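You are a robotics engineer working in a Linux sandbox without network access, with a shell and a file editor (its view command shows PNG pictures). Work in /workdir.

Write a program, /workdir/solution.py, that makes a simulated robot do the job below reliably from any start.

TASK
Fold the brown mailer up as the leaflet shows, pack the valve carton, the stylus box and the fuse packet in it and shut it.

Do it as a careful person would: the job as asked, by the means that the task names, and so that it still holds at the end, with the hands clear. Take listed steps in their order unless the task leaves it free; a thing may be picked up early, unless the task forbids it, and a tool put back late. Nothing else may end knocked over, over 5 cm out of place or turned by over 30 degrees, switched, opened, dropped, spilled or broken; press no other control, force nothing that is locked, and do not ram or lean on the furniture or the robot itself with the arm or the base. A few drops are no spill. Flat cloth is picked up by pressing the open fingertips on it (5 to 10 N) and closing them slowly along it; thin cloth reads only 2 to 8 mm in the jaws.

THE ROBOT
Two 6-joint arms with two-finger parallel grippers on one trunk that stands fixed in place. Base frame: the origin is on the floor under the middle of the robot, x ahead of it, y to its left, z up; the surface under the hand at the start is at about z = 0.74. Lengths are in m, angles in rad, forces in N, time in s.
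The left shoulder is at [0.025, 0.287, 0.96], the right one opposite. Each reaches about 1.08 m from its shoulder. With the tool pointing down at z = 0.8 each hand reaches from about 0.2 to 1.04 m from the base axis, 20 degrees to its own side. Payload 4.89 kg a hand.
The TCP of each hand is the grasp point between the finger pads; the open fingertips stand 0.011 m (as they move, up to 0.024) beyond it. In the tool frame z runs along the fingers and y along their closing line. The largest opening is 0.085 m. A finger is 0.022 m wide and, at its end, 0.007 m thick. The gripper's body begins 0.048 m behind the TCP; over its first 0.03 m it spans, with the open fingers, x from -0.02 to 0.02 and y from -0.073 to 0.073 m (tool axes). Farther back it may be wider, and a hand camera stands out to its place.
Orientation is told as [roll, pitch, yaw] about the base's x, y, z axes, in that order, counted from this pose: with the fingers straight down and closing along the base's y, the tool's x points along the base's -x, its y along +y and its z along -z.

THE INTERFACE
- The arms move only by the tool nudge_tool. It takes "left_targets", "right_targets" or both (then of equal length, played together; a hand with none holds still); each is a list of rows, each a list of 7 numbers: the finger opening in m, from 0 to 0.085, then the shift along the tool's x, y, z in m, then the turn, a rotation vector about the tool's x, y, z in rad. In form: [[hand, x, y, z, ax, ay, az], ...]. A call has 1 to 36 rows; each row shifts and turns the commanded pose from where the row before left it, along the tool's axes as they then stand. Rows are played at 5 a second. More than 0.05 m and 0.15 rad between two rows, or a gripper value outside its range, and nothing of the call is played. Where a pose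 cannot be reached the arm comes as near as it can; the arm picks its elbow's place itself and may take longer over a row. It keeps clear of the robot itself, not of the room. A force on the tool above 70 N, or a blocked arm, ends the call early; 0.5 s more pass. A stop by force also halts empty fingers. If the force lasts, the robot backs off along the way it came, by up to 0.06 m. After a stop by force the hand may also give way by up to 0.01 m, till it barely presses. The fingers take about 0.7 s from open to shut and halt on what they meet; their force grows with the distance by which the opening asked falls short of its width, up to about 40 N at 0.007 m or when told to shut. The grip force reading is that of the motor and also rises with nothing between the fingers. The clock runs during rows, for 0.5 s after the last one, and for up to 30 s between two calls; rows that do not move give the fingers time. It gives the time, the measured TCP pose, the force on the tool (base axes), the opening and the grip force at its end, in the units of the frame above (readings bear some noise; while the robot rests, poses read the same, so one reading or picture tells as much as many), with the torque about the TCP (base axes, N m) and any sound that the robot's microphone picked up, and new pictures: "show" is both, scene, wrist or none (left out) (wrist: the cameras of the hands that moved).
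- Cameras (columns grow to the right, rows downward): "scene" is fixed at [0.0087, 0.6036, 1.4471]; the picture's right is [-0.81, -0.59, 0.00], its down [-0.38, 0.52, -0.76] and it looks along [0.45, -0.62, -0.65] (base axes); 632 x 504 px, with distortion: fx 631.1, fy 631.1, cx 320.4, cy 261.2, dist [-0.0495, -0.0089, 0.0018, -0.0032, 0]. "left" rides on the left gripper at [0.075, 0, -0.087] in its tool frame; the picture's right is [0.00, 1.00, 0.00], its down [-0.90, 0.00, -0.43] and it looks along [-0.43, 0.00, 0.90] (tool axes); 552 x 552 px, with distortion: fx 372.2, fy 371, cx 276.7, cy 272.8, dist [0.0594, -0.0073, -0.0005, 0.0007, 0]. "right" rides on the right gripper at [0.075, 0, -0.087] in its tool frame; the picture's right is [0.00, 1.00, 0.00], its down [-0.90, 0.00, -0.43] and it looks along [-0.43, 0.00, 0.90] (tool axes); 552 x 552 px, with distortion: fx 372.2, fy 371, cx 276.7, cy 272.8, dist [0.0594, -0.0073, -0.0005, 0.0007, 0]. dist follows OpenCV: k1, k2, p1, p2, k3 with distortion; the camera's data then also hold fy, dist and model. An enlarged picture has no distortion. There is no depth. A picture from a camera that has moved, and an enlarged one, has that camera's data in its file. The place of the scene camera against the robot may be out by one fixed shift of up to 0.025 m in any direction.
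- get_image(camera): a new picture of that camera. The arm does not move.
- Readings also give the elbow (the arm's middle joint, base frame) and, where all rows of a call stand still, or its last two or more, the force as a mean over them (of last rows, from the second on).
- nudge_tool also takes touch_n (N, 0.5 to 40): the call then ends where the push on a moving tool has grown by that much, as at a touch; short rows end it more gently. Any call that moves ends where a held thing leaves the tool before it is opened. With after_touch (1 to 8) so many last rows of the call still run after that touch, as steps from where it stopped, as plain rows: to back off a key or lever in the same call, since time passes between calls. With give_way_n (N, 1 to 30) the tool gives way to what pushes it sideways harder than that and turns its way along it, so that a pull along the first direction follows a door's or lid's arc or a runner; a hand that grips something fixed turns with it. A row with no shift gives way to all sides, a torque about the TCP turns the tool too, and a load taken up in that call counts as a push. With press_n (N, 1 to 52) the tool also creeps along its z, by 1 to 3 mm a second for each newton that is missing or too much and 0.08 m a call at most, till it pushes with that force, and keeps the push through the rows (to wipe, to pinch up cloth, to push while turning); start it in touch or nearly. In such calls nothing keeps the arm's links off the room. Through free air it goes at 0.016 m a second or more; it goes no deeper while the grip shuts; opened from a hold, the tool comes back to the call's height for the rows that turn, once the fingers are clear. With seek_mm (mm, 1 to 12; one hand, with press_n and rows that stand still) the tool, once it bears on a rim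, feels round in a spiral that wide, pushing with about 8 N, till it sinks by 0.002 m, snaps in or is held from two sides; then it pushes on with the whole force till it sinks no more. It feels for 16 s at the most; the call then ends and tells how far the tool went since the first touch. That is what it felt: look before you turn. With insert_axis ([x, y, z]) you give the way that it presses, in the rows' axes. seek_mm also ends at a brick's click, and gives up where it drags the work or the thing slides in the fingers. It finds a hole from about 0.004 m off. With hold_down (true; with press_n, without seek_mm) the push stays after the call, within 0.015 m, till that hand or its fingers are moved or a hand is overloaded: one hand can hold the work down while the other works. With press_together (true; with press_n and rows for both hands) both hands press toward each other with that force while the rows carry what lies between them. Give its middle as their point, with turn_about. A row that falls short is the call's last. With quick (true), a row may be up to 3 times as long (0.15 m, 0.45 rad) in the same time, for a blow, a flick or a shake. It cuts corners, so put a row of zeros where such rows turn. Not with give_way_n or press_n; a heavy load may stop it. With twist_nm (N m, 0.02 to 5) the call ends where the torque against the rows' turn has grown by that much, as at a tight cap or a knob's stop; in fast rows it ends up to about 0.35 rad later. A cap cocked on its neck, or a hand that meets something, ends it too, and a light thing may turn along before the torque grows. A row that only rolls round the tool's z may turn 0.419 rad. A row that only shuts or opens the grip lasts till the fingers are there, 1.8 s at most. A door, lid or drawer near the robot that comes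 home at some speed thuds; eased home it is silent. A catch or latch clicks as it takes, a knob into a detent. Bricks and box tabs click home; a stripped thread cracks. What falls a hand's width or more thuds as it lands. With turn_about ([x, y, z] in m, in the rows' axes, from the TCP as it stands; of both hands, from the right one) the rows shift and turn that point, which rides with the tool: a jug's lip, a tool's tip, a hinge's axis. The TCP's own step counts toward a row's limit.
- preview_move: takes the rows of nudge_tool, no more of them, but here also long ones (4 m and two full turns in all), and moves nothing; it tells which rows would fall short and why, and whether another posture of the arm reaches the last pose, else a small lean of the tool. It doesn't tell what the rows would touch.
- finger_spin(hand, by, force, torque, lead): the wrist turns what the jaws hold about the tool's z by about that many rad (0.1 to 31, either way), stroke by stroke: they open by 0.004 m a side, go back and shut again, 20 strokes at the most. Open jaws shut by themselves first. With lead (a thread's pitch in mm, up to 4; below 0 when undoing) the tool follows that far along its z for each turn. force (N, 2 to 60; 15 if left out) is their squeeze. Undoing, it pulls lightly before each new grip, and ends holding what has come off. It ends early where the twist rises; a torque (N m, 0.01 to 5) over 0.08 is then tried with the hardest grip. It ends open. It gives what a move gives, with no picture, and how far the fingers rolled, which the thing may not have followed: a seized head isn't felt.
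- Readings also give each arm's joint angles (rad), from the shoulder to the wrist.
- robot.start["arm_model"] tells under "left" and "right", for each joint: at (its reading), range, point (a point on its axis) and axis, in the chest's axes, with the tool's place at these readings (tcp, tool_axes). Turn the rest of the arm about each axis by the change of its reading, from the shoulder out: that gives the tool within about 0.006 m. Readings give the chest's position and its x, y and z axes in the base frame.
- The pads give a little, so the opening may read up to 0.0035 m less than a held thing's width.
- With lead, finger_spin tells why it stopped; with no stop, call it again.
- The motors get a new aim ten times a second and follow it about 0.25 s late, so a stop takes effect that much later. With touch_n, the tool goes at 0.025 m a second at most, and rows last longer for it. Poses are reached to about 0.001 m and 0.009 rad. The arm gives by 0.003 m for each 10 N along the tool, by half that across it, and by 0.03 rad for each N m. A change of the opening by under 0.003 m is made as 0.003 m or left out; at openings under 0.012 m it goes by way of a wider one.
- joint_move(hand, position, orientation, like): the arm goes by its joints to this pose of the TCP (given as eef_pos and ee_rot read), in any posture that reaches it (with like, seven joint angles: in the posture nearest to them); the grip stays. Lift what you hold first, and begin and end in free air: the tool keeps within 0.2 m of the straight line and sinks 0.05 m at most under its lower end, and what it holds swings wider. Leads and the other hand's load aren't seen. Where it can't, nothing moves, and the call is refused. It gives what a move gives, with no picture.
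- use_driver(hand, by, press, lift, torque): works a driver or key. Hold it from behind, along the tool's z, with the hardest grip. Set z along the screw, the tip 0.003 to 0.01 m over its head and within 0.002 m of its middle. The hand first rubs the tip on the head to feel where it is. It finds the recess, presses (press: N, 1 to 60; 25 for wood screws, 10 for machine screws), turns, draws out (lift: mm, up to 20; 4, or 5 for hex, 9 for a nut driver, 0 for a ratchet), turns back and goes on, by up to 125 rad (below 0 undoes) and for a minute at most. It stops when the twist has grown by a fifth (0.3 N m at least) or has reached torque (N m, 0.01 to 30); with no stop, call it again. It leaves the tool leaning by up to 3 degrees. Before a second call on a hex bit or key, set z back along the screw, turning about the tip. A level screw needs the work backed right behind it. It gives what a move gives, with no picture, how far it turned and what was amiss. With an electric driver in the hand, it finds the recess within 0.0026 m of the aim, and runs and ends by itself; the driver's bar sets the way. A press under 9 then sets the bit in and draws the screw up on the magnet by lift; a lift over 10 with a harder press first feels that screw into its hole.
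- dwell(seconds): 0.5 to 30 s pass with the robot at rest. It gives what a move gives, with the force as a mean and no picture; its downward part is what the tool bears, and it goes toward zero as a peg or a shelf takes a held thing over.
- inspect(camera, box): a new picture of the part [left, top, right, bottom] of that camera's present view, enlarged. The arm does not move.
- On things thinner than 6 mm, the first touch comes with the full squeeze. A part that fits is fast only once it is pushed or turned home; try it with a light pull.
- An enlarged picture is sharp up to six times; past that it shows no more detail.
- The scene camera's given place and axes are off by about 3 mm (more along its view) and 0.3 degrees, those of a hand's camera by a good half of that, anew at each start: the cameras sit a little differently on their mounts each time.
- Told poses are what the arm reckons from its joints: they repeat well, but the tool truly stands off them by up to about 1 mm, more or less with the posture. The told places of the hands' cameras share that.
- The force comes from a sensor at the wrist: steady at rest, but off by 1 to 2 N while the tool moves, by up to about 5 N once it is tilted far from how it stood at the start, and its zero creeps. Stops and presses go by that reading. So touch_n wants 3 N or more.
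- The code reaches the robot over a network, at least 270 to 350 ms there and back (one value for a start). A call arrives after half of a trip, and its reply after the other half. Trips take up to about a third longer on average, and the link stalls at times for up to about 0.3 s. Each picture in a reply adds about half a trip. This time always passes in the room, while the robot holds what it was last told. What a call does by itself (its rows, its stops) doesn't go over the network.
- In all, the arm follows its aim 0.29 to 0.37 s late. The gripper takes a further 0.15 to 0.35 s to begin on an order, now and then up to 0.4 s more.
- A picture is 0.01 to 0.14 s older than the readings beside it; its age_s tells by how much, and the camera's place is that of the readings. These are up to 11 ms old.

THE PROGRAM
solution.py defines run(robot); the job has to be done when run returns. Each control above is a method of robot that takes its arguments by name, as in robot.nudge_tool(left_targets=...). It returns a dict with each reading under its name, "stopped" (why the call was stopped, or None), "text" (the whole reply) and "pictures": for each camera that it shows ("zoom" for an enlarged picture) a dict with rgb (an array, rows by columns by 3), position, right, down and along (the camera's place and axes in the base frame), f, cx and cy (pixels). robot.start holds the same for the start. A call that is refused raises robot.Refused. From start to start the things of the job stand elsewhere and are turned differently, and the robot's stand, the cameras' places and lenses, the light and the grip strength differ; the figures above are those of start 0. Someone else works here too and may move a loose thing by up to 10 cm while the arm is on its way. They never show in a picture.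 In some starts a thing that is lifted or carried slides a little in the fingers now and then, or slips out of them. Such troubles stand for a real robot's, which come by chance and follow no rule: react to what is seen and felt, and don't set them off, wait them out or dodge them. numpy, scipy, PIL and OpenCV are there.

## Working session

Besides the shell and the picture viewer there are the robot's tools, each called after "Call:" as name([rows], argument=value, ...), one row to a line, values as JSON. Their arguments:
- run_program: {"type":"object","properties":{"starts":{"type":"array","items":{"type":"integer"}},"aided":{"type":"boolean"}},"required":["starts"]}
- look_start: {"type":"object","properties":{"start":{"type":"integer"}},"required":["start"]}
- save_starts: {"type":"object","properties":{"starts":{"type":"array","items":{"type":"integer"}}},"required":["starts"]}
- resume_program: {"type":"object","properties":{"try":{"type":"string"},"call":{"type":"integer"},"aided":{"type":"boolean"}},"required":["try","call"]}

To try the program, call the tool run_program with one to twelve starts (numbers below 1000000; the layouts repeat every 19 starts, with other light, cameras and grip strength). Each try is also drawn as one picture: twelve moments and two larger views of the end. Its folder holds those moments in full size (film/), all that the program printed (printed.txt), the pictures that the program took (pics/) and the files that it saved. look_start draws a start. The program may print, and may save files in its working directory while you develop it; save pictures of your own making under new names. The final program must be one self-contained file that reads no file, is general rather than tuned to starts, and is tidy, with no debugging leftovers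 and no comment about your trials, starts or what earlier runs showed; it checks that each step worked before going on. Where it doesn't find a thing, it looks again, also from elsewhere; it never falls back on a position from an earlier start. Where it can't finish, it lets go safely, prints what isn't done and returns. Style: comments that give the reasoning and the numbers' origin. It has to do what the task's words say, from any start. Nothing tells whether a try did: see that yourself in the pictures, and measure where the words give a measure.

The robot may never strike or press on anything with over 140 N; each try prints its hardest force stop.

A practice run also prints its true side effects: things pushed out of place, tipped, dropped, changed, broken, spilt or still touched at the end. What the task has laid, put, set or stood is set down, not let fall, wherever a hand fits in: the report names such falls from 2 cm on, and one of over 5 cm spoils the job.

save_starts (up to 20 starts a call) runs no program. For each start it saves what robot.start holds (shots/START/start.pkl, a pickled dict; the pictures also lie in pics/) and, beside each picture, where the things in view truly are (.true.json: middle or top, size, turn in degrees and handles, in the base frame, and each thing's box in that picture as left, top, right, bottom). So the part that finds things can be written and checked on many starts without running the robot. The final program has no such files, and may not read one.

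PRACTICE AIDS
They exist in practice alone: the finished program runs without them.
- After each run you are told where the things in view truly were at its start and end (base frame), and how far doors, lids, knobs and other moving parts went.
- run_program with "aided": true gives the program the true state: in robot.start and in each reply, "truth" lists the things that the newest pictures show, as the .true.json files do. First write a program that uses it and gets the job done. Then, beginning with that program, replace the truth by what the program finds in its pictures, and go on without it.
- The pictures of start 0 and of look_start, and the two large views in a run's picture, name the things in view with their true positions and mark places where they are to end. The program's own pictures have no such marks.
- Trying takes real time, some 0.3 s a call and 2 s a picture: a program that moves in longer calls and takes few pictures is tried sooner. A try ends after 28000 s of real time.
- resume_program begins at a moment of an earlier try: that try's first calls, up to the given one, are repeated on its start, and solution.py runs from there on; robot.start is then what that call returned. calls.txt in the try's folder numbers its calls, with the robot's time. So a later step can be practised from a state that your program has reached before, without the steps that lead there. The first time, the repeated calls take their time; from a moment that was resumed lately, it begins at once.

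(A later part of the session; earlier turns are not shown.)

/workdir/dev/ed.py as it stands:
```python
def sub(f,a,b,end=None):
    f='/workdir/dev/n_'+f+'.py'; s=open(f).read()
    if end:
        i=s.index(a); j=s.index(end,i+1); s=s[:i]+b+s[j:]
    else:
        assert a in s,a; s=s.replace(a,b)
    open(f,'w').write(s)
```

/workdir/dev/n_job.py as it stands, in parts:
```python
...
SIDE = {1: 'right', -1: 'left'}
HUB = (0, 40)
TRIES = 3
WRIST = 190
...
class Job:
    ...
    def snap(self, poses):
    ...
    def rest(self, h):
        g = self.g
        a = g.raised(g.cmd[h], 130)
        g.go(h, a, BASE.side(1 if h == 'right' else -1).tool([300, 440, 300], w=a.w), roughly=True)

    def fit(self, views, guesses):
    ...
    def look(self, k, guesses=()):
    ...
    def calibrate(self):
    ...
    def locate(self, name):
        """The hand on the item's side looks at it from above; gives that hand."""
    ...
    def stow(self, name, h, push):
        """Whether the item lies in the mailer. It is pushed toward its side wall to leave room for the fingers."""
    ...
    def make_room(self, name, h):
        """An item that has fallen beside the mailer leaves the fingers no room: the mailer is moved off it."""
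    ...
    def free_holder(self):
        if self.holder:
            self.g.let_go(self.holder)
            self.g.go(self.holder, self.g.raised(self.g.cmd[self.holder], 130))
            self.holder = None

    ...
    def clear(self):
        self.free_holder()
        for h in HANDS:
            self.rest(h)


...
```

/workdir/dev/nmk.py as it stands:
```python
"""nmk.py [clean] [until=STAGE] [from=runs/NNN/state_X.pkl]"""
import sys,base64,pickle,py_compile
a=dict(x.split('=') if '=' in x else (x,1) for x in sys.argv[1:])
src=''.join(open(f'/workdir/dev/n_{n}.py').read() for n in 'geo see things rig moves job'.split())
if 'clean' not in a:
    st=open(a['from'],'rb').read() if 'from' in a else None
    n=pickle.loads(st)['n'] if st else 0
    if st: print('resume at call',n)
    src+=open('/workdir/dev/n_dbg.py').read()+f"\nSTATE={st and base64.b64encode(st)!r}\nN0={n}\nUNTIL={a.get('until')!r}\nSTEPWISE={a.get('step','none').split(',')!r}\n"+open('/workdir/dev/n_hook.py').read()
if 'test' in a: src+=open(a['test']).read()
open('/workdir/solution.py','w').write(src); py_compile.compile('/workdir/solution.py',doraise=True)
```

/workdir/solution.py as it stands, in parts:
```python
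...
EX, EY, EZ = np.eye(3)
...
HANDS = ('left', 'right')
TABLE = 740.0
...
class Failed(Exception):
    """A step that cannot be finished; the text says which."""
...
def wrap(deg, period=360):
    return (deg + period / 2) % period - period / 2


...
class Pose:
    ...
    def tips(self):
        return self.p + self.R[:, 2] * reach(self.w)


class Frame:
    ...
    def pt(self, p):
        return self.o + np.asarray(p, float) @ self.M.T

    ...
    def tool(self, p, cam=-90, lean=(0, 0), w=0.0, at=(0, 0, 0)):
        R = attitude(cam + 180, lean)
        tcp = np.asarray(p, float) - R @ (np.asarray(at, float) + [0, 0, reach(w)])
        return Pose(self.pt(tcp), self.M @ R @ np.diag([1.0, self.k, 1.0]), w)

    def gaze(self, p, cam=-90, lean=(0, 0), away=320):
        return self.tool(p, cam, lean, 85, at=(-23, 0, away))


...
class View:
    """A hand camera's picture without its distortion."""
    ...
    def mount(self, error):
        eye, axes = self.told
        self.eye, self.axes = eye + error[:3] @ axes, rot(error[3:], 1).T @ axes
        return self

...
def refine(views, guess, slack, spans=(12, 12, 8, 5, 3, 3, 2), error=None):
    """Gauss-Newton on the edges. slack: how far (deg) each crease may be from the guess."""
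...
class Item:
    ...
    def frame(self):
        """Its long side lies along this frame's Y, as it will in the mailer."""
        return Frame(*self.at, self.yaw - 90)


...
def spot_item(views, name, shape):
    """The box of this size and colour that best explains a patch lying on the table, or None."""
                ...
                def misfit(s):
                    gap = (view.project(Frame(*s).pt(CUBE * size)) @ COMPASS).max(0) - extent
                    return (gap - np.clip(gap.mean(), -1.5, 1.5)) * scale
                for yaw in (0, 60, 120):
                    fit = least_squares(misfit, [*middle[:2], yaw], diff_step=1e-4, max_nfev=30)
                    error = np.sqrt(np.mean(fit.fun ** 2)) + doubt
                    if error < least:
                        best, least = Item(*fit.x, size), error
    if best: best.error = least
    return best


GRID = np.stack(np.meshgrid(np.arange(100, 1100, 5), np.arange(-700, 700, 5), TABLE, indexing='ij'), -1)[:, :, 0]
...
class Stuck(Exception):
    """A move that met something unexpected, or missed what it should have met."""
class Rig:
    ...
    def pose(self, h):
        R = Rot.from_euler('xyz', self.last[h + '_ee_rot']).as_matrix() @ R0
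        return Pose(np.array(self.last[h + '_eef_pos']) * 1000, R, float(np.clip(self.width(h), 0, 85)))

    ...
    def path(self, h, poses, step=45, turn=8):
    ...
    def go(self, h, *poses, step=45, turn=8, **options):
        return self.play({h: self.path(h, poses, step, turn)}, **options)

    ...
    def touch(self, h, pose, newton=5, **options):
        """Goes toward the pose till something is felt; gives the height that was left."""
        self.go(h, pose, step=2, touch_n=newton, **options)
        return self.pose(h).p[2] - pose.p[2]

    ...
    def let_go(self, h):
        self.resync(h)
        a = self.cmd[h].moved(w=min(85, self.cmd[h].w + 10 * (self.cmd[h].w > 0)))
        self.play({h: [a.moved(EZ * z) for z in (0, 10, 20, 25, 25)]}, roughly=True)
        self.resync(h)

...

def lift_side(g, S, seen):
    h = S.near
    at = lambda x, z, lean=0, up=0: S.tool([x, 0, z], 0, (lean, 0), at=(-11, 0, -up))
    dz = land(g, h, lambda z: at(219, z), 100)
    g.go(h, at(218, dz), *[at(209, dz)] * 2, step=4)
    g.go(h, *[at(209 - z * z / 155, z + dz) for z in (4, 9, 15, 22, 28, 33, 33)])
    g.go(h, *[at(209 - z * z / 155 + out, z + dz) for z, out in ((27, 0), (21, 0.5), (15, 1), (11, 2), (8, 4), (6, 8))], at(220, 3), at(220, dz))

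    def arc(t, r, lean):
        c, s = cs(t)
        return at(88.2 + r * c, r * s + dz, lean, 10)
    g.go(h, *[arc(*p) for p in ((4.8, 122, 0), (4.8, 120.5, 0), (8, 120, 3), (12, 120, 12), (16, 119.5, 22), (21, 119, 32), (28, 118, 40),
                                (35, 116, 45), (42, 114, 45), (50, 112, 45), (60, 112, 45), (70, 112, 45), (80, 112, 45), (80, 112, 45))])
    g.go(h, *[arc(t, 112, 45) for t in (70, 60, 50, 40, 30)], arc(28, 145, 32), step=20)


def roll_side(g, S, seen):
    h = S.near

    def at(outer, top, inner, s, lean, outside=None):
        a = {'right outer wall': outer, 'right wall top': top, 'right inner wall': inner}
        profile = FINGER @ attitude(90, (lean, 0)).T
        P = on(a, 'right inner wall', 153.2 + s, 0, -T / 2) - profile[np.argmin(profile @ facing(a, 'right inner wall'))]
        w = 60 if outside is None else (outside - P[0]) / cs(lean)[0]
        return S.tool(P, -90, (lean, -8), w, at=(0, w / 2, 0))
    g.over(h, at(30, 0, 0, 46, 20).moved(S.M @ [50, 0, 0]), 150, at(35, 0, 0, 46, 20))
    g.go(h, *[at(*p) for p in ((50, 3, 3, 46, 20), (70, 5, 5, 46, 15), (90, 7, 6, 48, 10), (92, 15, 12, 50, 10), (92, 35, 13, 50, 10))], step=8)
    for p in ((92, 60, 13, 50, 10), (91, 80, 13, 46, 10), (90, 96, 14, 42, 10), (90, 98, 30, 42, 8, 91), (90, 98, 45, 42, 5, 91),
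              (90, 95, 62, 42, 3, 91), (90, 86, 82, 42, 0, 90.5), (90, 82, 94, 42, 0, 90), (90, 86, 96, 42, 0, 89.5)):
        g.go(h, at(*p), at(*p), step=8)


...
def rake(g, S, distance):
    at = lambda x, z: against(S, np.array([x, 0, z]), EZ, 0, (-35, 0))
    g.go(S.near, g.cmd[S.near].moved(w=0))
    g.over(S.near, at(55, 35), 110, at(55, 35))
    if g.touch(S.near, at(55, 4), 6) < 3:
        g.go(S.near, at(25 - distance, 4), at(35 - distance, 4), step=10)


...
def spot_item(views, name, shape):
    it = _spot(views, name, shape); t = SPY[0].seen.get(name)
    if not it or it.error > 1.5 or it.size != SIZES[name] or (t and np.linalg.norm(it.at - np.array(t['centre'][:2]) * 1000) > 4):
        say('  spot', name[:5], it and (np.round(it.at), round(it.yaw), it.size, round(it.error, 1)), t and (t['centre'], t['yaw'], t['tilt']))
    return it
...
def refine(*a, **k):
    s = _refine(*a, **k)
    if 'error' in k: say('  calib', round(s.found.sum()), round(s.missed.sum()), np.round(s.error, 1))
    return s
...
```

```bash
cd /workdir; cat dev/n_job.py
```

```text
BASE = Frame(0, 0, -90)
SIDE = {1: 'right', -1: 'left'}
HUB = (0, 40)
TRIES = 3
WRIST = 190


def sweep(name, low, high, step=12, **others):
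    return [{name: a, **others} for a in range(low, high + 1, step)]


def side_wall(k):
    return [f'{SIDE[k]} {part}' for part in ('outer wall', 'wall top', 'inner wall')]


class Job:
    def __init__(self, robot):
        self.g = Rig(robot)
        self.error = {h: np.zeros(6) for h in HANDS}
        self.shape, self.slack, self.items, self.holder = None, {}, {}, None
        self.edge = self.wall = self.hub = None

    # ---- looking

    def snap(self, poses):
        g, paths = self.g, {}
        for h, pose in poses.items():
            a = g.raised(g.cmd[h], min(130, pose.tips[2] - TABLE))
            paths[h] = g.path(h, [a, pose.moved(w=a.w)] + [pose] * (2 + 3 * (a.w < 80)))
        g.play(paths, roughly=True, show='wrist')
        for h in poses:
            g.trail[h] = [g.cmd[h]]
        return [View(g.last['pictures'][h], h).mount(self.error[h]) for h in poses]

    def rest(self, h):
        g = self.g
        a = g.raised(g.cmd[h], 130)
        g.go(h, a, BASE.side(1 if h == 'right' else -1).tool([300, 440, 300], w=a.w), roughly=True)

    def fit(self, views, guesses):
        starts = [Shape(self.shape.F, {**self.shape.angles, **guess}) for guess in guesses or [{}]]
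        best = max((refine(views, s, self.slack) for s in starts), key=lambda s: s.score)
        if not best.sound:
            F = max((refine(views, search(views, s, 130, 30 if len(views) < 3 else 180), self.slack) for s in starts[::3]), key=lambda s: s.score).F
            best = max([best] + [refine(views, Shape(F, s.angles), self.slack) for s in starts], key=lambda s: s.score)
        for name in sorted(self.slack, key=self.slack.get, reverse=True):
            if not best.sound:
                others = [Shape(best.F, {**best.angles, name: best[name] + d}) for d in (-30, -15, 15, 30)]
                best = max([best] + [refine(views, s, self.slack) for s in others], key=lambda s: s.score)
        return best

    def look(self, k, guesses=()):
        S, self.views = Frame(*self.shape.F.o[:2], -90, k), []
        self.slack = dict.fromkeys(self.slack, 2.5)
        for name in {name for guess in guesses for name in guess}:
            carried = CARRIES[list(PANELS).index(name)]
            self.slack.update({n: 12 for n, c in zip(PANELS, carried) if c})
        for point, lean, away in (((30, 10, 50), (22, 0), 320), ((40, 30, 50), (34, 8), 340), ((90, 0, 50), (12, 0), 420)):
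            self.views.append(self.snap({S.near: S.gaze(point, -90, lean, away)})[0].without(self.g.pose(S.far)))
            shape = self.fit(self.views, guesses)
            if shape.sound or len(self.views) == 3 and shape.quality > 1.7:
                self.shape = shape
                return shape.F.side(k)
        raise Failed('the mailer cannot be made out')

    def survey(self, names):
        """High views of the whole table, and more of them while something is missing."""
        self.g.play({h: self.g.path(h, [self.g.raised(self.g.cmd[h], 380)]) for h in HANDS}, roughly=True)
        views = []
        for batch in (((200, 700), (230, 400)), ((340, 560), (150, 540)), ((330, 800), (340, 420), (150, 340))):
            for x, y in batch:
                views += self.snap({SIDE[k]: BASE.side(k).gaze([x, y, 0], away=380) for k in SIDE})
            if not self.shape:
                blank = refine(views, search(views, Shape(Frame(480, 0, 0), {}), 240, 180), {})
                self.shape = blank if blank.sound else None
            if self.shape:
                found = {name: spot_item(views, name, self.shape) for name in names}
                if all(found.values()):
                    self.items.update(found)
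                    return views
        raise Failed('not found: ' + (', '.join(n for n in names if not found[n]) if self.shape else 'the mailer'))

    def calibrate(self):
        for k, h in SIDE.items():
            self.rest(SIDE[-k])
            S, views = Frame(*self.shape.F.pt([*HUB, 0])[:2], -90, k), []
            for point, cam, lean, away in (((0, 0, 0), 180, (0, 0), 300), ((110, 0, 0), 180, (0, 0), 110), ((110, -40, 0), -90, (0, 0), 110),
                                           ((110, 0, 0), 0, (0, 0), 110), ((0, 0, 0), 0, (10, 0), 300), ((30, -30, 50), -90, (22, 0), 320)):
                views += self.snap({h: S.gaze(point, cam, lean, away)})
            shape = refine(views, self.fit(views[-1:], ()), {}, error=np.array([2, 2, 2, 0.2, 0.2, 0.2]))
            if shape.sound:
                self.shape, self.error[h] = shape, shape.error

    # ---- the items

    def locate(self, name):
        """The hand on the item's side looks at it from above; gives that hand."""
        g = self.g
        for _ in range(TRIES):
            x, y = self.items[name].at
            k = 1 if y < self.shape.F.o[1] else -1
            h, S = SIDE[k], Frame(x, max(y, self.wall + WRIST), -90)
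            self.rest(SIDE[-k])
            g.go(h, g.raised(g.cmd[h], 260))
            for away in (170, 330):
                item = spot_item(self.snap({h: S.gaze([0, 10, 0], away=away)}), name, self.shape)
                if item:
                    self.items[name] = item
                    return h
            self.survey([name])
        raise Failed(f'the {name} cannot be made out')

    def pick(self, name, lean):
        g = self.g
        for attempt in range(2 * TRIES):
            h, item = self.locate(name), self.items[name]
            if item.at[1] < self.wall + WRIST - 10:
                rake(g, Frame(*item.at, -90), self.wall + WRIST + 30 - item.at[1])
                item.at[1] = self.wall + WRIST + 30
                continue
            at = lambda z, w: item.frame().tool([0, 0, z], -90, (0, lean), w)
            width = item.size[1]
            g.go(h, at(110, 85), *[at(item.size[2] + 30, 85)] * 3, show='wrist')
            again = spot_item([View(g.last['pictures'][h], h).mount(self.error[h])], name, self.shape)
            again = again or attempt % 2 and item
            if not again or np.linalg.norm(again.at - item.at) > 12 or abs(wrap(again.yaw - item.yaw, 180)) > 15:
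                self.items[name] = again or item
                continue
            self.items[name] = item = again
            g.go(h, *[at(item.size[2] + 12, width + 26)] * 2)
            if g.touch(h, at(5, width + 26), 8) < 3:
                g.go(h, *[at(5, width - 8)] * 6)
                if abs(g.width(h) - width + 1.5) < 4:
                    return h, item
            g.go(h, *[g.cmd[h].moved(w=width + 26)] * 4)
        raise Failed(f'the {name} cannot be picked up')

    def carry(self, h, width, *poses):
        self.g.go(h, *poses, step=30, carrying=True)
        if abs(self.g.width(h) - width + 1.5) > 5:
            raise Stuck('the grip is lost')

    def release(self, h, width):
        g = self.g
        a = g.pose(h).moved(w=width)
        g.go(h, *[a] * 5)
        g.go(h, a.moved(EZ * 30), step=10)

    def park(self, name, free):
        g = self.g
        for _ in range(TRIES):
            h, item = self.pick(name, 0)
            ok = (free > 65) & ((GRID[..., 1] - self.hub[1]) * (1 if h == 'left' else -1) > 385) & (GRID[..., 1] >= self.wall + WRIST)
            ok &= (GRID[..., 0] > 390) & (GRID[..., 0] < 780)
            for other in self.items.values():
                ok &= (other is item) | (np.linalg.norm(GRID[..., :2] - other.at, axis=-1) > 100)
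            width = item.size[1]
            goal = Item(*min(GRID[ok][:, :2], key=lambda p: np.linalg.norm(p - item.at), default=item.at), 0, item.size)
            at = lambda thing, z: thing.frame().tool([0, 0, 5 + z], w=width - 8)
            try:
                self.carry(h, width, at(item, 30), at(goal, 30), at(goal, 14))
                g.touch(h, at(goal, -1.5), 8, carrying=True)
            except Stuck:
                self.items[name] = Item(*g.pose(h).tips[:2], 0, item.size)
                self.release(h, width + 20)
                continue
            self.release(h, width + 20)
            self.items[name] = goal
            return
        raise Failed(f'the {name} cannot be put aside')

    def pack(self, name, x, push):
        g = self.g
        for attempt in range(TRIES + 1):
            F = self.shape.F
            h, item = self.pick(name, -9)
            width, out = item.size[1], 150 if h == 'right' else -150
            at = lambda F, x, y, z: F.tool([x, y, 5 + z], -90, (0, -9), width - 8)
            try:
                self.carry(h, width, at(item.frame(), 0, 0, 30), at(F, 1.5 * out, 4, 30), at(F, out, -4, 30))
                self.carry(h, width, at(F, out, -4, 72), at(F, x, 4, 72), at(F, x, 4, 72))
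                left = g.touch(h, at(F, x, 4, T - 1.5), 8, carrying=True)
                if left > (8 if attempt < TRIES else 28):
                    self.carry(h, width, at(F, x, 4, 72), at(F, 1.7 * out, -4, 72), at(F, 1.7 * out, -4, 25))
                    g.touch(h, at(F, 1.7 * out, -4, -1.5), 8, carrying=True)
            except Stuck:
                pass
            self.items[name] = Item(*g.pose(h).tips[:2], 0, item.size)
            self.release(h, width + 6)
            if self.stow(name, h, push):
                return
            self.make_room(name, h)
        raise Failed(f'the {name} is not packed')

    def stow(self, name, h, push):
        """Whether the item lies in the mailer. It is pushed toward its side wall to leave room for the fingers."""
        for attempt in range(TRIES):
            F = self.look(1 if h == 'right' else -1).side(1)
            span = spot_near(self.snap({h: F.gaze((0, 0, 15), -90, (0, 13), 300)})[0], name, F, (79, 50), 0.25)
            if span is None or not push or max(push * span[:, 0]) > 58 or attempt == TRIES - 1:
                return span is not None
            try:
                push_item(self.g, h, F, span, push)
            except Stuck:
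                self.g.let_go(h)

    def make_room(self, name, h):
        """An item that has fallen beside the mailer leaves the fingers no room: the mailer is moved off it."""
        F = self.shape.F
        span = spot_near(self.views[-1], name, F, (190, 130))
        if span is not None:
            x, y = span.mean(0)
            self.items[name] = Item(*F.pt([x, y, 0])[:2], 0, SIZES[name])
            self.shift(h, np.sign(x) * min(abs(x) - 180, -20))

    def shift(self, h, x):
        F = self.shape.F
        self.rest('left' if h == 'right' else 'right')
        shove(self.g, h, F, x)
        self.shape.F = Frame(*F.pt([x, 0, 0])[:2], F.yaw)
        self.look(1 if h == 'right' else -1)

    # ---- folding

    def slide(self, hub):
        """Slides the mailer till its hub is there and its lid points away from the robot."""
        for _ in range(2 * TRIES):
            F = self.shape.F
            here, turn = F.pt([*HUB, 0])[:2], wrap(-90 - F.yaw)
            if abs(turn) < 4 and np.linalg.norm(here - hub) < 12:
                return
            strokes = []
            for left in ((-1, 1), (1, -1), (1, 1), (-1, -1)):
                askew = wrap(F.yaw + np.degrees(np.arctan2(67 * left[1], 141 * left[0])) - 90)
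                on_table = all(F.pt([k * 148 * left[0], k * 74 * left[1], 0])[0] > self.edge + 10 for k in SIDE)
                if abs(askew) < (75 if on_table else 34):
                    part = np.clip(turn, -66 - askew, 66 - askew) if abs(turn) > 30 else turn
                    strokes.append((part, {'left': left, 'right': (-left[0], -left[1])}))
            turn, corners = max(strokes, key=lambda s: abs(s[0]) - 0.1 * s[0] * np.prod(s[1]['left']))
            if self.shape['back wall'] > 20:
                corners = {'left': (-1, -1), 'right': (1, -1)}
            corner = (hub[0], here[1]) if hub[0] < here[0] else (here[0], hub[1])
            way = np.array([(*here, F.yaw), (*corner, F.yaw), (*hub, F.yaw), (*hub, F.yaw + turn)])
            way = np.vstack([np.linspace(a, b, 2 + int(np.linalg.norm((b - a) * [1, 1, 2.6]) / 7)) for a, b in zip(way, way[1:])])
            frames = [Frame(*(p[:2] - rot(EZ, p[2])[:2, :2] @ HUB), p[2]) for p in way]
            try:
                drag(self.g, frames, corners)
                self.shape.F = frames[-1]
            except Stuck:
                for h in HANDS:
                    self.g.let_go(h)
            self.rest('left')
            self.look(1)
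        raise Failed('the mailer cannot be slid into place')

    def free_holder(self):
        if self.holder:
            self.g.let_go(self.holder)
            self.g.go(self.holder, self.g.raised(self.g.cmd[self.holder], 130))
            self.holder = None

    def hold(self, k, place):
        """The far hand holds the mailer down, and the near one has seen that it is still where it was."""
        g, S, clear = self.g, self.shape.F.side(k), 25 if place == 'rim' else 68
        if self.holder == S.far and g.force(S.far)[2] > 20 and np.linalg.norm(g.pose(S.far).p - holding(S, place, 0).p) < 12:
            return
        self.free_holder()
        for _ in range(TRIES):
            if S.inv(g.cmd[S.far].p)[0] > -100:
                self.rest(S.far)
            S = self.look(k)
            self.holder = S.far
            try:
                g.over(S.far, holding(S, place, clear + 10), 110)
                S = self.look(k)
                land(g, S.far, lambda z: holding(S, place, z), 0, clear)
                g.press(S.far, 36, hold_down=True)
                if np.linalg.norm(self.look(k).o - S.o) < 6:
                    return
            except Stuck:
                pass
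            self.free_holder()
        raise Failed('the mailer cannot be held down')

    def step(self, k, place, what, move, guesses, done):
        """Repeats the move, with a look after each go, till the mailer's shape shows that it worked."""
        for attempt in range(TRIES):
            self.hold(k, place)
            S = self.shape.F.side(k)
            try:
                move(S, attempt)
            except Stuck:
                self.g.back_out(S.near)
            self.look(k, guesses)
            if done(self.shape):
                return
        raise Failed(what)

    def raise_back(self):
        g, wall = self.g, 'back wall'
        self.step(1, 'flat floor', 'the lid is not lifted', lambda S, n: lift_lid(g, S, self.shape),
                  sweep(wall, 0, 48, 8), lambda s: s[wall] > 22)
        self.step(1, 'side panel', 'the back wall is not raised', lambda S, n: swing_lid(g, S, self.shape),
                  sweep(wall, 30, 94, 8), lambda s: s[wall] > 60)
        self.step(1, 'side panel', 'the back wall does not stay up', lambda S, n: bend_back(g, S, self.shape, 157 + 2 * n, 60),
                  sweep(wall, 66, 98, 8), lambda s: s[wall] > 84)

    def raise_front(self):
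        g, wall = self.g, 'front wall'
        self.step(1, 'front of floor', 'the front wall is not lifted', lambda S, n: prise_front(g, S, self.shape),
                  sweep(wall, 0, 48), lambda s: s[wall] > 19)
        self.step(1, 'side panel', 'the front wall does not stay up', lambda S, n: bend_front(g, S, self.shape, 152 + 2 * n, 60, -45),
                  sweep(wall, 24, 108), lambda s: s[wall] > 83)

    def ears(self):
        for k in SIDE:
            for end in ('back', 'front'):
                ear = f'{SIDE[k]} {end} ear'
                self.step(k, 'floor', f'the {ear} is not folded in', lambda S, n: fold_ear(self.g, S, end, self.shape, 2 + 10 * n),
                          sweep(ear, -15, 120, 15), lambda s: s[ear] > 72)

    def sides(self):
        g = self.g
        self.step(-1, 'floor', 'the back wall does not stay up', lambda S, n: bend_back(g, S, self.shape, 96 + 3 * n, 10 * n),
                  sweep('back wall', 74, 90, 8), lambda s: s['back wall'] > 82)
        self.step(-1, 'floor', 'the front wall does not stay up', lambda S, n: bend_front(g, S, self.shape, 96 + 3 * n, 10 * n, 53),
                  sweep('front wall', 74, 90, 8), lambda s: s['front wall'] > 82)
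        for k in (-1, 1):
            self.fold_side(k)
        self.free_holder()

    def fold_side(self, k):
        g, outer, heights, clicks = self.g, side_wall(k)[0], [np.inf], self.g.clicks
        self.step(k, 'floor', f'the {SIDE[k]} side is not lifted', lambda S, n: lift_side(g, S, self.shape),
                  sweep(outer, 0, 48), lambda s: s[outer] > 30)

        def roll(S, n):
            roll_side(g, S, self.shape)
            for again in range(TRIES):
                pinch_side(g, S, again)
                heights.append(seat(g, S, 22 + 5 * again))
                if g.clicks > clicks or not 57 < heights[-1] < 70:
                    break
        self.step(k, 'floor', f'the {SIDE[k]} side is not rolled in', roll,
                  [dict(zip(side_wall(k), a)) for a in ((90, 90, 90), (40, 0, 0), (45, 50, 50), (45, 20, 70), (60, 60, 70))],
                  lambda s: s[outer] > 65 and 57 < heights[-1] < (64 if g.clicks > clicks else 61.5))
        locked = dict.fromkeys(side_wall(k) + [f'{SIDE[k]} back ear', f'{SIDE[k]} front ear'], 90)
        self.shape.angles.update(locked)
        self.slack = {name: slack for name, slack in self.slack.items() if name not in locked}

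    def shut(self):
        g = self.g
        self.step(1, 'rim', 'the tuck flap is not folded', lambda S, n: fold_flap(g, S, self.shape),
                  sweep('tuck flap', 0, 84), lambda s: s['tuck flap'] > 42)
        for k in SIDE:
            wing = SIDE[k] + ' lid wing'
            self.step(k, 'rim', f'the {wing} is not folded', lambda S, n: fold_wing(g, S, 4 * n),
                      sweep(wing, -15, 120, 15), lambda s: s[wing] > 86)

        for _ in range(TRIES):
            self.hold(-1, 'rim')
            S, lid = self.shape.F.side(-1), self.shape['lid']
            try:
                if lid < 62:
                    tuck_flap(g, S, self.shape)
                else:
                    g.go(S.near, S.tool([22, -45, 170], 0, w=50))
                    press_lid(g, S, min(lid, 80) - 4, 40)
            except Stuck:
                g.back_out(S.near)
            if self.flush():
                return
            self.look(-1, [{'lid': a, 'tuck flap': b} for a, b in ((0, 55), (20, 60), (35, 62), (50, 62), (66, 100), (78, 96))])
        raise Failed('the lid is not shut')

    def flush(self):
        self.free_holder()
        self.rest('right')
        S = self.shape.F.side(-1)
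        high, low = (self.snap({S.near: S.gaze((0, 0, 40), cam, (lean, 0), 260)})[0] for cam, lean in ((-90, 22), (0, 50)))
        box = refine([high, low], Shape(self.shape.F, dict.fromkeys(CREASES, 90)), {})
        return (box.quality > 1.7 and standing_out(high, box) < 200
                and max(lid_step(low, box.F.side(-1), lid) for lid in range(60, 87)) < 0.25)

    def prepare(self):
        views = self.survey(SIZES)
        free, leaflet = map_room(views, self.shape, self.items.values())
        self.edge = GRID[np.argmax((free[:, np.abs(GRID[0, :, 1]) < 200] > 0).mean(1) > 0.5), 0, 0]
        self.wall = GRID[0, np.argmax((free[np.abs(GRID[:, 0, 0] - 600) < 150] > 0).mean(0) > 0.3), 1]
        least, y = max(370, self.edge + 185), max(0, self.wall + 390 + WRIST)
        room = [x for x in np.arange(least, max(540, least + 15) + 1, 5) if np.all(np.hypot(leaflet[:, 0] - x, leaflet[:, 1] - y) > 250)]
        self.hub = np.array([max(room, default=least), y])
        self.calibrate()
        beyond = max(self.hub[0], self.shape.F.pt([*HUB, 0])[0]) + 285
        for name, item in sorted(self.items.items(), key=lambda i: -abs(i[1].at[1])):
            if abs(item.at[1] - y) < 375 and item.at[0] < beyond:
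                self.park(name, free)
        self.rest('left')
        self.look(1)
        self.slide(self.hub)

    def move_out(self):
        self.free_holder()
        if self.shape.F.o[0] < 450:
            self.slide(np.array([505, self.hub[1]]))

    def fill(self):
        for name, x, push in (('valve carton', -27, -1), ('stylus box', 22, 1), ('fuse packet', -6, 0)):
            self.pack(name, x, push)
        if self.shape.F.o[1] < self.hub[1] - 30:
            self.shift('left', self.shape.F.o[1] - self.hub[1])

    def clear(self):
        self.free_holder()
        for h in HANDS:
            self.rest(h)


STAGES = ('prepare', 'raise_back', 'move_out', 'raise_front', 'ears', 'sides', 'fill', 'shut')


def run(robot):
    job = Job(robot)
    try:
        for stage in STAGES:
            getattr(job, stage)()
    except (Failed, Stuck) as why:
        print('Not done:', why)
    job.clear()
```

```bash
cd /workdir; cat dev/n_dbg.py dev/n_hook.py dev/sum.py dev/ed.py
```

```text
import pickle
PIV = {'front wall': (0, -51.5), 'back wall': (0, 51.5), 'lid': (0, 109.7), 'tuck flap': (0, 209.2)}
for side, k in (('left', -1), ('right', 1)):
    PIV.update({side + ' front ear': (85 * k, -81.3), side + ' back ear': (85 * k, 81.3), side + ' outer wall': (88.2 * k, 0), side + ' wall top': (146.4 * k, 0),
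                side + ' inner wall': (153.2 * k, 0), side + ' lid wing': (77 * k, 157.8)})
SH = {'left': 'L', 'right': 'R', 'front': 'f', 'back': 'b', 'outer': 'out', 'inner': 'in', 'wall': '', 'top': 'top', 'ear': 'e', 'lid': 'lid', 'wing': 'w', 'tuck': 'tuck', 'flap': ''}
short = lambda n: ''.join(SH[w] for w in n.split()).replace('lidw', 'w')

def true_shape(truth, seen):
    ang = {n[13:]: t['now'] for n, t in truth.items() if 'now' in t}
    m = seen.get('brown mailer') or truth['brown mailer']
    A, B = [np.zeros(2)], [np.array(m['centre'][:2]) * 1000]
    for n, t in seen.items():
        if 'now' in t:
            par = PANELS[n[13:]][0]; chain = True
            while par != 'floor':
                chain &= 'brown mailer ' + par in seen or abs(ang.get(par, 0)) < 0.3
                par = PANELS[par][0]
            if chain:
                A.append(on(ang, n[13:], *PIV[n[13:]])[:2]); B.append(np.array(t['pivot'][:2]) * 1000)
    A, B = np.array(A), np.array(B)
    a, b = A - A.mean(0), B - B.mean(0)
    yaw = np.degrees(np.arctan2((a[:, 0] * b[:, 1] - a[:, 1] * b[:, 0]).sum(), (a * b).sum())) if len(A) > 3 else m['yaw']
    o = B.mean(0) - rot(EZ, yaw)[:2, :2] @ A.mean(0)
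    return Shape(Frame(*o, yaw), ang)

def off(shape, true):
    d = true.F.inv(shape.F.o)
    return f'{d[0]:+.1f},{d[1]:+.1f},{wrap(shape.F.yaw - true.F.yaw):+.1f}'

def draw(view, shape, s=2, span=2):
    im = cv2.resize(view.rgb[..., ::-1], None, fx=s, fy=s, interpolation=cv2.INTER_CUBIC).clip(0, 255).astype(np.uint8)
    P, px, normal, gain, sky, panel, _ = edges(view, shape.F, shape.angles)
    shift, found, clear = match(view, px, normal, sky, span)
    for p, k, f, c in zip(px, sky, found, clear):
        cv2.circle(im, tuple(int(v * 16) for v in (p + 0.5) * s - 0.5), 24, ((255, 0, 0) if k else (255, 255, 0)) if f else (0, 0, 255) if c else (255, 0, 255), -1, cv2.LINE_AA, 4)
    return im

def load(run):
    L = pickle.load(open(f'/workdir/runs/{run}/fits.pkl', 'rb'))
    for e in L:
        e['mk'] = lambda e=e: [View({**p, 'rgb': cv2.imdecode(p['rgb'], 1)}, h).mount(err) for p, h, err in e['views']]
    return L

import base64, traceback
class Spy:
    def __init__(self, robot):
        self.r, self.start, self.Refused = robot, robot.start, robot.Refused
        self.truth, self.seen, self.n, self.t = {}, {}, N0, 0
        self.note(robot.start)
    def note(self, r):
        if r.get('truth'):
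            self.seen = {t['name']: t for t in r['truth']}
            for nm in list(SIZES) + ['mailer leaflet']:
                a, b = self.truth.get(nm), self.seen.get(nm)
                if a and b and SPY and np.linalg.norm(np.subtract(a['centre'], b['centre'])) > 0.008 and all(np.linalg.norm(np.subtract(r[h + '_eef_pos'], b['centre'])) > 0.07 for h in HANDS) and abs(b['centre'][1]) > 0.1:
                    say('  JUMP', nm[:5], a['centre'], b['centre'])
            self.truth.update(self.seen)
        self.t = r.get('time_s', self.t)
        return r
    def dwell(self, **k):
        self.n += 1
        return self.note(self.r.dwell(**k))
    def nudge_tool(self, **k):
        self.n += 1
        r = self.note(self.r.nudge_tool(**k))
        hs = [h for h in HANDS if h + '_targets' in k]
        if r['stopped'] and 'touch_n' not in k and 'left the tool' not in r['stopped']: say('STOP', r['stopped'][:110]); open(f'stop_{self.n}.txt', 'w').write(r['text'])
        if r['stopped'] and 'left the tool' in r['stopped']: say('  (left tool)', hs)
        if 'out of reach' in r['text']: say('REACH', hs, np.round(r[hs[0] + '_eef_pos'], 2), re.findall(r'\(row.*', r['text'])[0][:90] if '(row' in r['text'] else '')
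        for l in r['text'].split('\n'):
            if 'leant' in l: say('LEANT', l[:80])
            if 'sound' in l.lower() or 'click' in l or 'thud' in l: say('  SOUND', l[:70])
        if self.truth and JOB and JOB[0].shape:
            F = JOB[0].shape.F; a = {short(n[13:]): t['now'] for n, t in self.seen.items() if 'now' in t}
            with open('trace.txt', 'a') as f:
                f.write(f"[{self.n}] {CUR[0]} {hs[0][0]} {np.round(F.inv(np.array(r[hs[0] + '_eef_pos']) * 1000), 1).tolist()} F{np.round(np.array(r[hs[0] + '_ft_force']) @ F.M).astype(int)} w{r[hs[0] + '_width'] * 1000:.0f} "
                        + ' '.join(f'{k}={v:.0f}' for k, v in sorted(a.items()) if abs(v) > 1.5) + ' |' + off(JOB[0].shape, true_shape(self.truth, self.seen)) + '\n')
        return r
SPY, JOB, CUR, LOG = [], [], [''], []
def say(*a):
    with open('log.txt', 'a') as f: print(f'[{SPY[0].n}]', *a, file=f)
def named(f):
    def w(*a, **k):
        if f.__name__ not in ('land', 'preload') or CUR[0] == '-': CUR[0] = f.__name__
        try:
            r = f(*a, **k)
        except Stuck as e:
            say('STUCK', f.__name__, str(e)[:50]); raise
        if f.__name__ in ('seat', 'preload'): say(' ', f.__name__, round(r, 1), np.round(a[0].force(a[1]) @ JOB[0].shape.F.M) if f.__name__ == 'preload' else '')
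        return r
    return w
for _n in 'land preload drag lift_lid swing_lid bend_back prise_front bend_front fold_ear lift_side roll_side pinch_side seat fold_flap fold_wing tuck_flap press_lid push_item shove rake'.split():
    globals()[_n] = named(globals()[_n])
_fit = Job.fit
def fit(self, views, guesses):
    prior = (self.shape.F, dict(self.shape.angles))
    s = _fit(self, views, guesses); sp = SPY[0]
    tr = true_shape(sp.truth, sp.seen) if sp.truth else None
    LOG.append(dict(n=sp.n, cur=CUR[0], prior=((*prior[0].o[:2], prior[0].yaw), prior[1]), guesses=list(guesses), slack=dict(self.slack), views=[(v.pic, v.hand, self.error[v.hand]) for v in views],
                    true=tr and ((*tr.F.o[:2], tr.F.yaw), tr.angles), fresh=[n[13:] for n in sp.seen], fit=((*s.F.o[:2], s.F.yaw), s.angles)))
    key = {n for g in guesses for n in g}; txt = ''
    for n in CREASES:
        t = tr[n] if tr and 'brown mailer ' + n in sp.seen else None
        if n in key or (t is not None and abs(t - s[n]) > 4) or (n in ('back wall', 'front wall') and abs(s[n] - prior[1][n]) > 2.5):
            txt += f' {short(n)}={s[n]:.0f}' + (f'({t:.0f})' if t is not None else '')
    mv = prior[0].inv(s.F.o)
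    say(f"{CUR[0]:11s} {views[0].hand[0]} {'err ' + off(s, tr) if tr else ''} {s.found.sum():.0f}/{s.missed.sum():.0f}{'' if s.sound else ' UNSOUND'}{txt}"
        + (f' moved {mv[0]:.0f},{mv[1]:.0f},{wrap(s.F.yaw - prior[0].yaw):.0f}' if np.hypot(*mv[:2]) > 3.5 or abs(wrap(s.F.yaw - prior[0].yaw)) > 1.2 else ''))
    CUR[0] = '-'
    return s
Job.fit = fit
_vi = View.__init__
def vi(self, pic, hand):
    _vi(self, pic, hand); self.pic = {**pic, 'rgb': cv2.imencode('.png', pic['rgb'])[1]}
View.__init__ = vi
_spot = spot_item
def spot_item(views, name, shape):
    it = _spot(views, name, shape); t = SPY[0].seen.get(name)
    if not it or it.error > 1.5 or it.size != SIZES[name] or (t and np.linalg.norm(it.at - np.array(t['centre'][:2]) * 1000) > 4):
        say('  spot', name[:5], it and (np.round(it.at), round(it.yaw), it.size, round(it.error, 1)), t and (t['centre'], t['yaw'], t['tilt']))
    return it
_packed = spot_near
def spot_near(view, name, F, *a):
    q = _packed(view, name, F, *a); t = SPY[0].seen.get(name)
    say('  packed', name[:5], None if q is None else np.round(q.T.ravel()), t and (np.round(F.inv(np.array(t['centre']) * 1000)), round(wrap(t['yaw'] - F.yaw - 90, 180)), t['tilt']))
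    return q
_so = standing_out
def standing_out(view, shape):
    a = _so(view, shape); say('  stands out', round(a), round(shape.found.sum()), round(shape.missed.sum())); return a
_ls = lid_step
def lid_step(view, S, lid):
    if lid == 60: t = SPY[0].seen.get('brown mailer lid'); say('  lid steps', [round(100 * _ls(view, S, a)) for a in range(82, 95)], t and t['now'])
    return _ls(view, S, lid)
_refine = refine
def refine(*a, **k):
    s = _refine(*a, **k)
    if 'error' in k: say('  calib', round(s.found.sum()), round(s.missed.sum()), np.round(s.error, 1))
    return s
_carry = Job.carry
def carry(self, *a):
    try: _carry(self, *a)
    except Stuck as e: say('CARRY', e); raise
Job.carry = carry

_play = Rig.play
def play(self, paths, *a, **k):
    if CUR[0] in STEPWISE and len(paths) == 1 and not k.get('touch_n') and not k.get('press_n') and k.get('show', 'none') == 'none':
        (h, p), = paths.items()
        for q in p: _play(self, {h: [q]}, *a, **k)
        return False
    return _play(self, paths, *a, **k)
Rig.play = play

def run(robot):
    SPY.append(Spy(robot)); job = Job(SPY[0]); JOB.append(job)
    stages = STAGES
    if STATE:
        st = pickle.loads(base64.b64decode(STATE))
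        job.shape = Shape(Frame(*st['F']), st['angles']); job.slack, job.error, job.holder = st['slack'], st['error'], st['holder']
        job.edge, job.wall, job.hub = st.get('edge', 0), st.get('wall', -585), st.get('hub', np.array([500, 0]))
        job.items = {n: Item(*v) for n, v in st['items'].items()}
        job.g.cmd = {h: Pose(*v) for h, v in st['cmd'].items()}; SPY[0].truth.update(st['truth'])
        stages = STAGES[STAGES.index(st['stage']):]
    try:
        for stage in stages:
            if job.shape:
                pickle.dump(dict(stage=stage, n=SPY[0].n, F=(*job.shape.F.o[:2], job.shape.F.yaw), angles=job.shape.angles, slack=job.slack, error=job.error, holder=job.holder, edge=job.edge, wall=job.wall, hub=job.hub,
                                 items={n: (*i.at, i.yaw, i.size) for n, i in job.items.items()}, cmd={h: (p.p, p.R, p.w) for h, p in job.g.cmd.items()}, truth=SPY[0].truth), open(f'state_{stage}.pkl', 'wb'))
            say('==', stage, f't={SPY[0].t:.0f} edge={job.edge} wall={job.wall}', job.shape and np.round([*job.shape.F.o[:2], job.shape.F.yaw]))
            getattr(job, stage)()
            if stage == UNTIL: break
        print('done', SPY[0].n); say('DONE')
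    except (Failed, Stuck) as why:
        print('Not done:', SPY[0].n, why); say('FAILED', why)
    except Exception:
        print(traceback.format_exc()[-700:])
    pickle.dump(LOG, open('fits.pkl', 'wb'))
    job.clear()
"""sum.py runs/NNN_*: anomalies and key results of debug runs."""
import sys,re,numpy as np
for d in sys.argv[1:]:
    print('##',d); res=[]; err={'l':[],'r':[]}; worst=0
    for l in open(d+'/log.txt'):
        l=l.rstrip(); n=l.split(']')[0][1:]
        m=re.match(r'\[\d+\] (\S*) +([lr]) (?:err (\S+) )?(\d+)/(\d+)(.*)',l)
        if m:
            cur,h,e,f,ms,rest=m.groups(); worst=max(worst,int(ms)/max(int(f),1))
            if e:
                e=np.array(e.split(','),float); err[h].append(e)
                if np.abs(e[:2]).max()>3.3 or abs(e[2])>1.2: print('  ',l[:130])
            if 'UNSOUND' in rest: print('  ',l[:130])
            key={'lift_lid':'b','swing_lid':'b','bend_back':'b','prise_front':'f','bend_front':'f','fold_ear':'[LR][bf]e','lift_side':'[LR]out','seat':'[LR]out','fold_flap':'tuck','fold_wing':'[LR]w','press_lid':'lid','tuck_flap':'lid','roll_side':'[LR]out'}.get(cur)
            mv=re.search(r'moved (\S+)',rest)
            if key:
                c=[x for x in rest.split() if re.match(key+'=',x) and (cur not in('fold_ear','fold_wing','seat','lift_side') or x[0]==h.upper())]
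                res.append(cur[:4]+':'+'/'.join(c)+(f' mv{mv[1]}' if mv else ''))
            elif cur=='drag': res.append('drag'+(f' mv{mv[1]}' if mv else ''))
            elif mv and max(abs(float(v)) for v in mv[1].split(','))>5: res.append(f'[{n}]MOVED{mv[1]}')
        elif '==' in l: res.append('|'+n+(' '+' '.join(l.split('[')[-1].replace('.','').replace(']','').split()) if 'raise' in l or 'fill' in l else ''))
        elif 'preload' in l and 'STUCK' not in l or ' seat ' in l: res.append(l.split()[1][:2]+l.split()[2])
        elif 'click' in l: res.append('click')
        elif 'packed' in l: res.append(re.sub(r'array|[\[\]\(\)]|\.|packed',' ',l.split(']',1)[1]).replace(' ,',',').replace('  ',' ').replace('  ',' ').replace(', ',',').replace('  ',' '))
        elif 'left tool' in l: pass
        else: print('  ',l[:150])
    print(' '.join(res))
    print('  err',{h:(np.round(np.median(v,0),1).tolist()) for h,v in err.items() if v},'miss',round(worst,2))
def sub(f,a,b,end=None):
    f='/workdir/dev/n_'+f+'.py'; s=open(f).read()
    if end:
        i=s.index(a); j=s.index(end,i+1); s=s[:i]+b+s[j:]
    else:
        assert a in s,a; s=s.replace(a,b)
    open(f,'w').write(s)
```

```bash
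cd /workdir; rm -rf dev_bak7; cp -r dev dev_bak7; python - <<'E'
import sys; sys.path.insert(0,'/workdir/dev')
from ed import sub
sub('things',"    if best: best.error = least\n","")
sub('hook',"if not it or it.error > 1.5 or it.size","if not it or it.size")
sub('hook',"it.size, round(it.error, 1))","it.size)")
sub('moves',"def lift_side(g, S, seen):","def lift_side(g, S):")
sub('moves',"def roll_side(g, S, seen):","def roll_side(g, S):")
sub('job',"lift_side(g, S, self.shape)","lift_side(g, S)")
sub('job',"roll_side(g, S, self.shape)","roll_side(g, S)")
sub('job',"    def calibrate(self):","""    def calibrate(self, k):
        h = SIDE[k]
        self.rest(SIDE[-k])
        for _ in range(2):
            S, views = Frame(*self.shape.F.pt([*HUB, 0])[:2], -90, k), []
            for point, cam, lean, away in (((0, 0, 0), 180, (0, 0), 300), ((110, 0, 0), 180, (0, 0), 110), ((110, -40, 0), -90, (0, 0), 110),
                                           ((110, 0, 0), 0, (0, 0), 110), ((0, 0, 0), 0, (10, 0), 300), ((30, -30, 50), -90, (22, 0), 320)):
                views += self.snap({h: S.gaze(point, cam, lean, away)})
            shape = refine(views, self.fit(views[-1:], ()), {}, error=np.array([2, 2, 2, 0.2, 0.2, 0.2]))
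            if shape.sound:
                self.shape, self.error[h] = shape, shape.error
                return
            self.look(k)

""","    # ---- the items")
sub('job',"        self.calibrate()\n","        for k in SIDE:\n            self.calibrate(k)\n")
sub('job',"    def pick(self, name, lean):","""    def grips(self, h, item):
        return abs(self.g.width(h) - item.size[1] + 1.5) < 4.5

    def grasp(self, h, name, lean, need_close_look):
        g, item = self.g, self.items[name]
        at = lambda z, w: item.frame().tool([0, 0, z], -90, (0, lean), w)
        g.go(h, at(110, 85), *[at(item.size[2] + 30, 85)] * 3, show='wrist')
        close = spot_item([View(g.last['pictures'][h], h).mount(self.error[h])], name, self.shape)
        if close:
            moved = np.linalg.norm(close.at - item.at) > 12 or abs(wrap(close.yaw - item.yaw, 180)) > 15
            self.items[name] = item = close
        if moved if close else need_close_look:
            return False
        width = item.size[1]
        g.go(h, *[at(item.size[2] + 12, width + 26)] * 2)
        if g.touch(h, at(5, width + 26), 8) < 3:
            g.go(h, *[at(5, width - 8)] * 6)
            if self.grips(h, item):
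                return True
        g.go(h, *[g.cmd[h].moved(w=width + 26)] * 4)
        return False

    def pick(self, name, lean):
        for attempt in range(2 * TRIES):
            h, item = self.locate(name), self.items[name]
            try:
                if item.at[1] < self.wall + WRIST - 10:
                    rake(self.g, Frame(*item.at, -90), self.wall + WRIST + 30 - item.at[1])
                    item.at[1] = self.wall + WRIST + 30
                elif self.grasp(h, name, lean, attempt % 2 == 0):
                    return h, self.items[name]
            except Stuck:
                self.g.let_go(h)
        raise Failed(f'the {name} cannot be picked up')

    def carry(self, h, item, *poses):
        self.g.go(h, *poses, step=30, carrying=True)
        if not self.grips(h, item):
            raise Stuck('the grip is lost')

    def lower(self, h, item):
        g = self.g
        if self.grips(h, item):
            g.touch(h, g.cmd[h].moved(EZ * (TABLE + 3.5 - g.cmd[h].tips[2])), 8)

    def release(self, h, name, gap):
        g, size = self.g, self.items[name].size
        a = g.pose(h).moved(w=size[1] + gap)
        self.items[name] = Item(*a.tips[:2], 0, size)
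        g.go(h, *[a] * 5)
        g.go(h, a.moved(EZ * 30), step=10)

    def park(self, name, free):
        g = self.g
        for _ in range(TRIES):
            h, item = self.pick(name, 0)
            ok = (free > 65) & ((GRID[..., 1] - self.hub[1]) * (1 if h == 'left' else -1) > 385) & (GRID[..., 1] >= self.wall + WRIST)
            ok &= (GRID[..., 0] > 390) & (GRID[..., 0] < 780)
            for other in self.items.values():
                ok &= (other is item) | (np.linalg.norm(GRID[..., :2] - other.at, axis=-1) > 100)
            goal = Item(*min(GRID[ok][:, :2], key=lambda p: np.linalg.norm(p - item.at), default=item.at), 0, item.size)
            at = lambda thing, z: thing.frame().tool([0, 0, 5 + z], w=item.size[1] - 8)
            try:
                self.carry(h, item, at(item, 30), at(goal, 30), at(goal, 14))
                g.touch(h, at(goal, -1.5), 8, carrying=True)
            except Stuck:
                self.lower(h, item)
            self.release(h, name, 20)
            if np.linalg.norm(self.items[name].at - goal.at) < 10:
                return
        raise Failed(f'the {name} cannot be put aside')

    def pack(self, name, x, push):
        g = self.g
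        for attempt in range(TRIES + 1):
            F = self.shape.F
            h, item = self.pick(name, -9)
            out = 150 if h == 'right' else -150
            at = lambda F, x, y, z: F.tool([x, y, 5 + z], -90, (0, -9), item.size[1] - 8)
            try:
                self.carry(h, item, at(item.frame(), 0, 0, 30), at(F, 1.5 * out, 4, 30), at(F, out, -4, 30))
                self.carry(h, item, at(F, out, -4, 72), at(F, x, 4, 72), at(F, x, 4, 72))
                left = g.touch(h, at(F, x, 4, T - 1.5), 8, carrying=True)
                if left > (8 if attempt < TRIES else 28):
                    self.carry(h, item, at(F, x, 4, 72), at(F, 1.7 * out, -4, 72), at(F, 1.7 * out, -4, 25))
                    g.touch(h, at(F, 1.7 * out, -4, -1.5), 8, carrying=True)
            except Stuck:
                self.lower(h, item)
            self.release(h, name, 6)
            if self.stow(name, h, push):
                return
            self.make_room(name, h)
        raise Failed(f'the {name} is not packed')

""","    def stow(self")
s=open('/workdir/dev/n_job.py').read()
i=s.index("    def clear(self):")
s=s[:i]+'''    def clear(self):
        for h in HANDS:
            try:
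                if h == self.holder:
                    self.free_holder()
                self.rest(h)
            except Stuck:
                self.g.let_go(h)


STAGES = {'prepare': 'laying the blank out',
          'raise_back': 'raising the back wall',
          'move_out': 'making room for the front wall',
          'raise_front': 'raising the front wall',
          'ears': 'folding the ears in',
          'sides': 'rolling the sides over the ears',
          'fill': 'packing the three items',
          'shut': 'shutting the lid'}


def run(robot):
    job, to_do = Job(robot), dict(STAGES)
    try:
        for stage in STAGES:
            getattr(job, stage)()
            del to_do[stage]
    except (Failed, Stuck, robot.Refused) as why:
        print(f'Stopped: {why}. Not done: {", ".join(to_do.values())}.')
    job.clear()
'''
s=s.replace("        for h in HANDS:\n            try:\n                if h == self.holder:","        for h in sorted(HANDS, key=lambda h: h != self.holder):\n            try:\n                if h == self.holder:")
open('/workdir/dev/n_job.py','w').write(s)
sub('hook',"    stages = STAGES\n","    stages = list(STAGES)\n")
sub('hook',"stages = STAGES[STAGES.index(st['stage']):]","stages = stages[stages.index(st['stage']):]")
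E
python dev/nmk.py; python -m pyflakes solution.py 2>/dev/null | head
```

```text
(no output)
```

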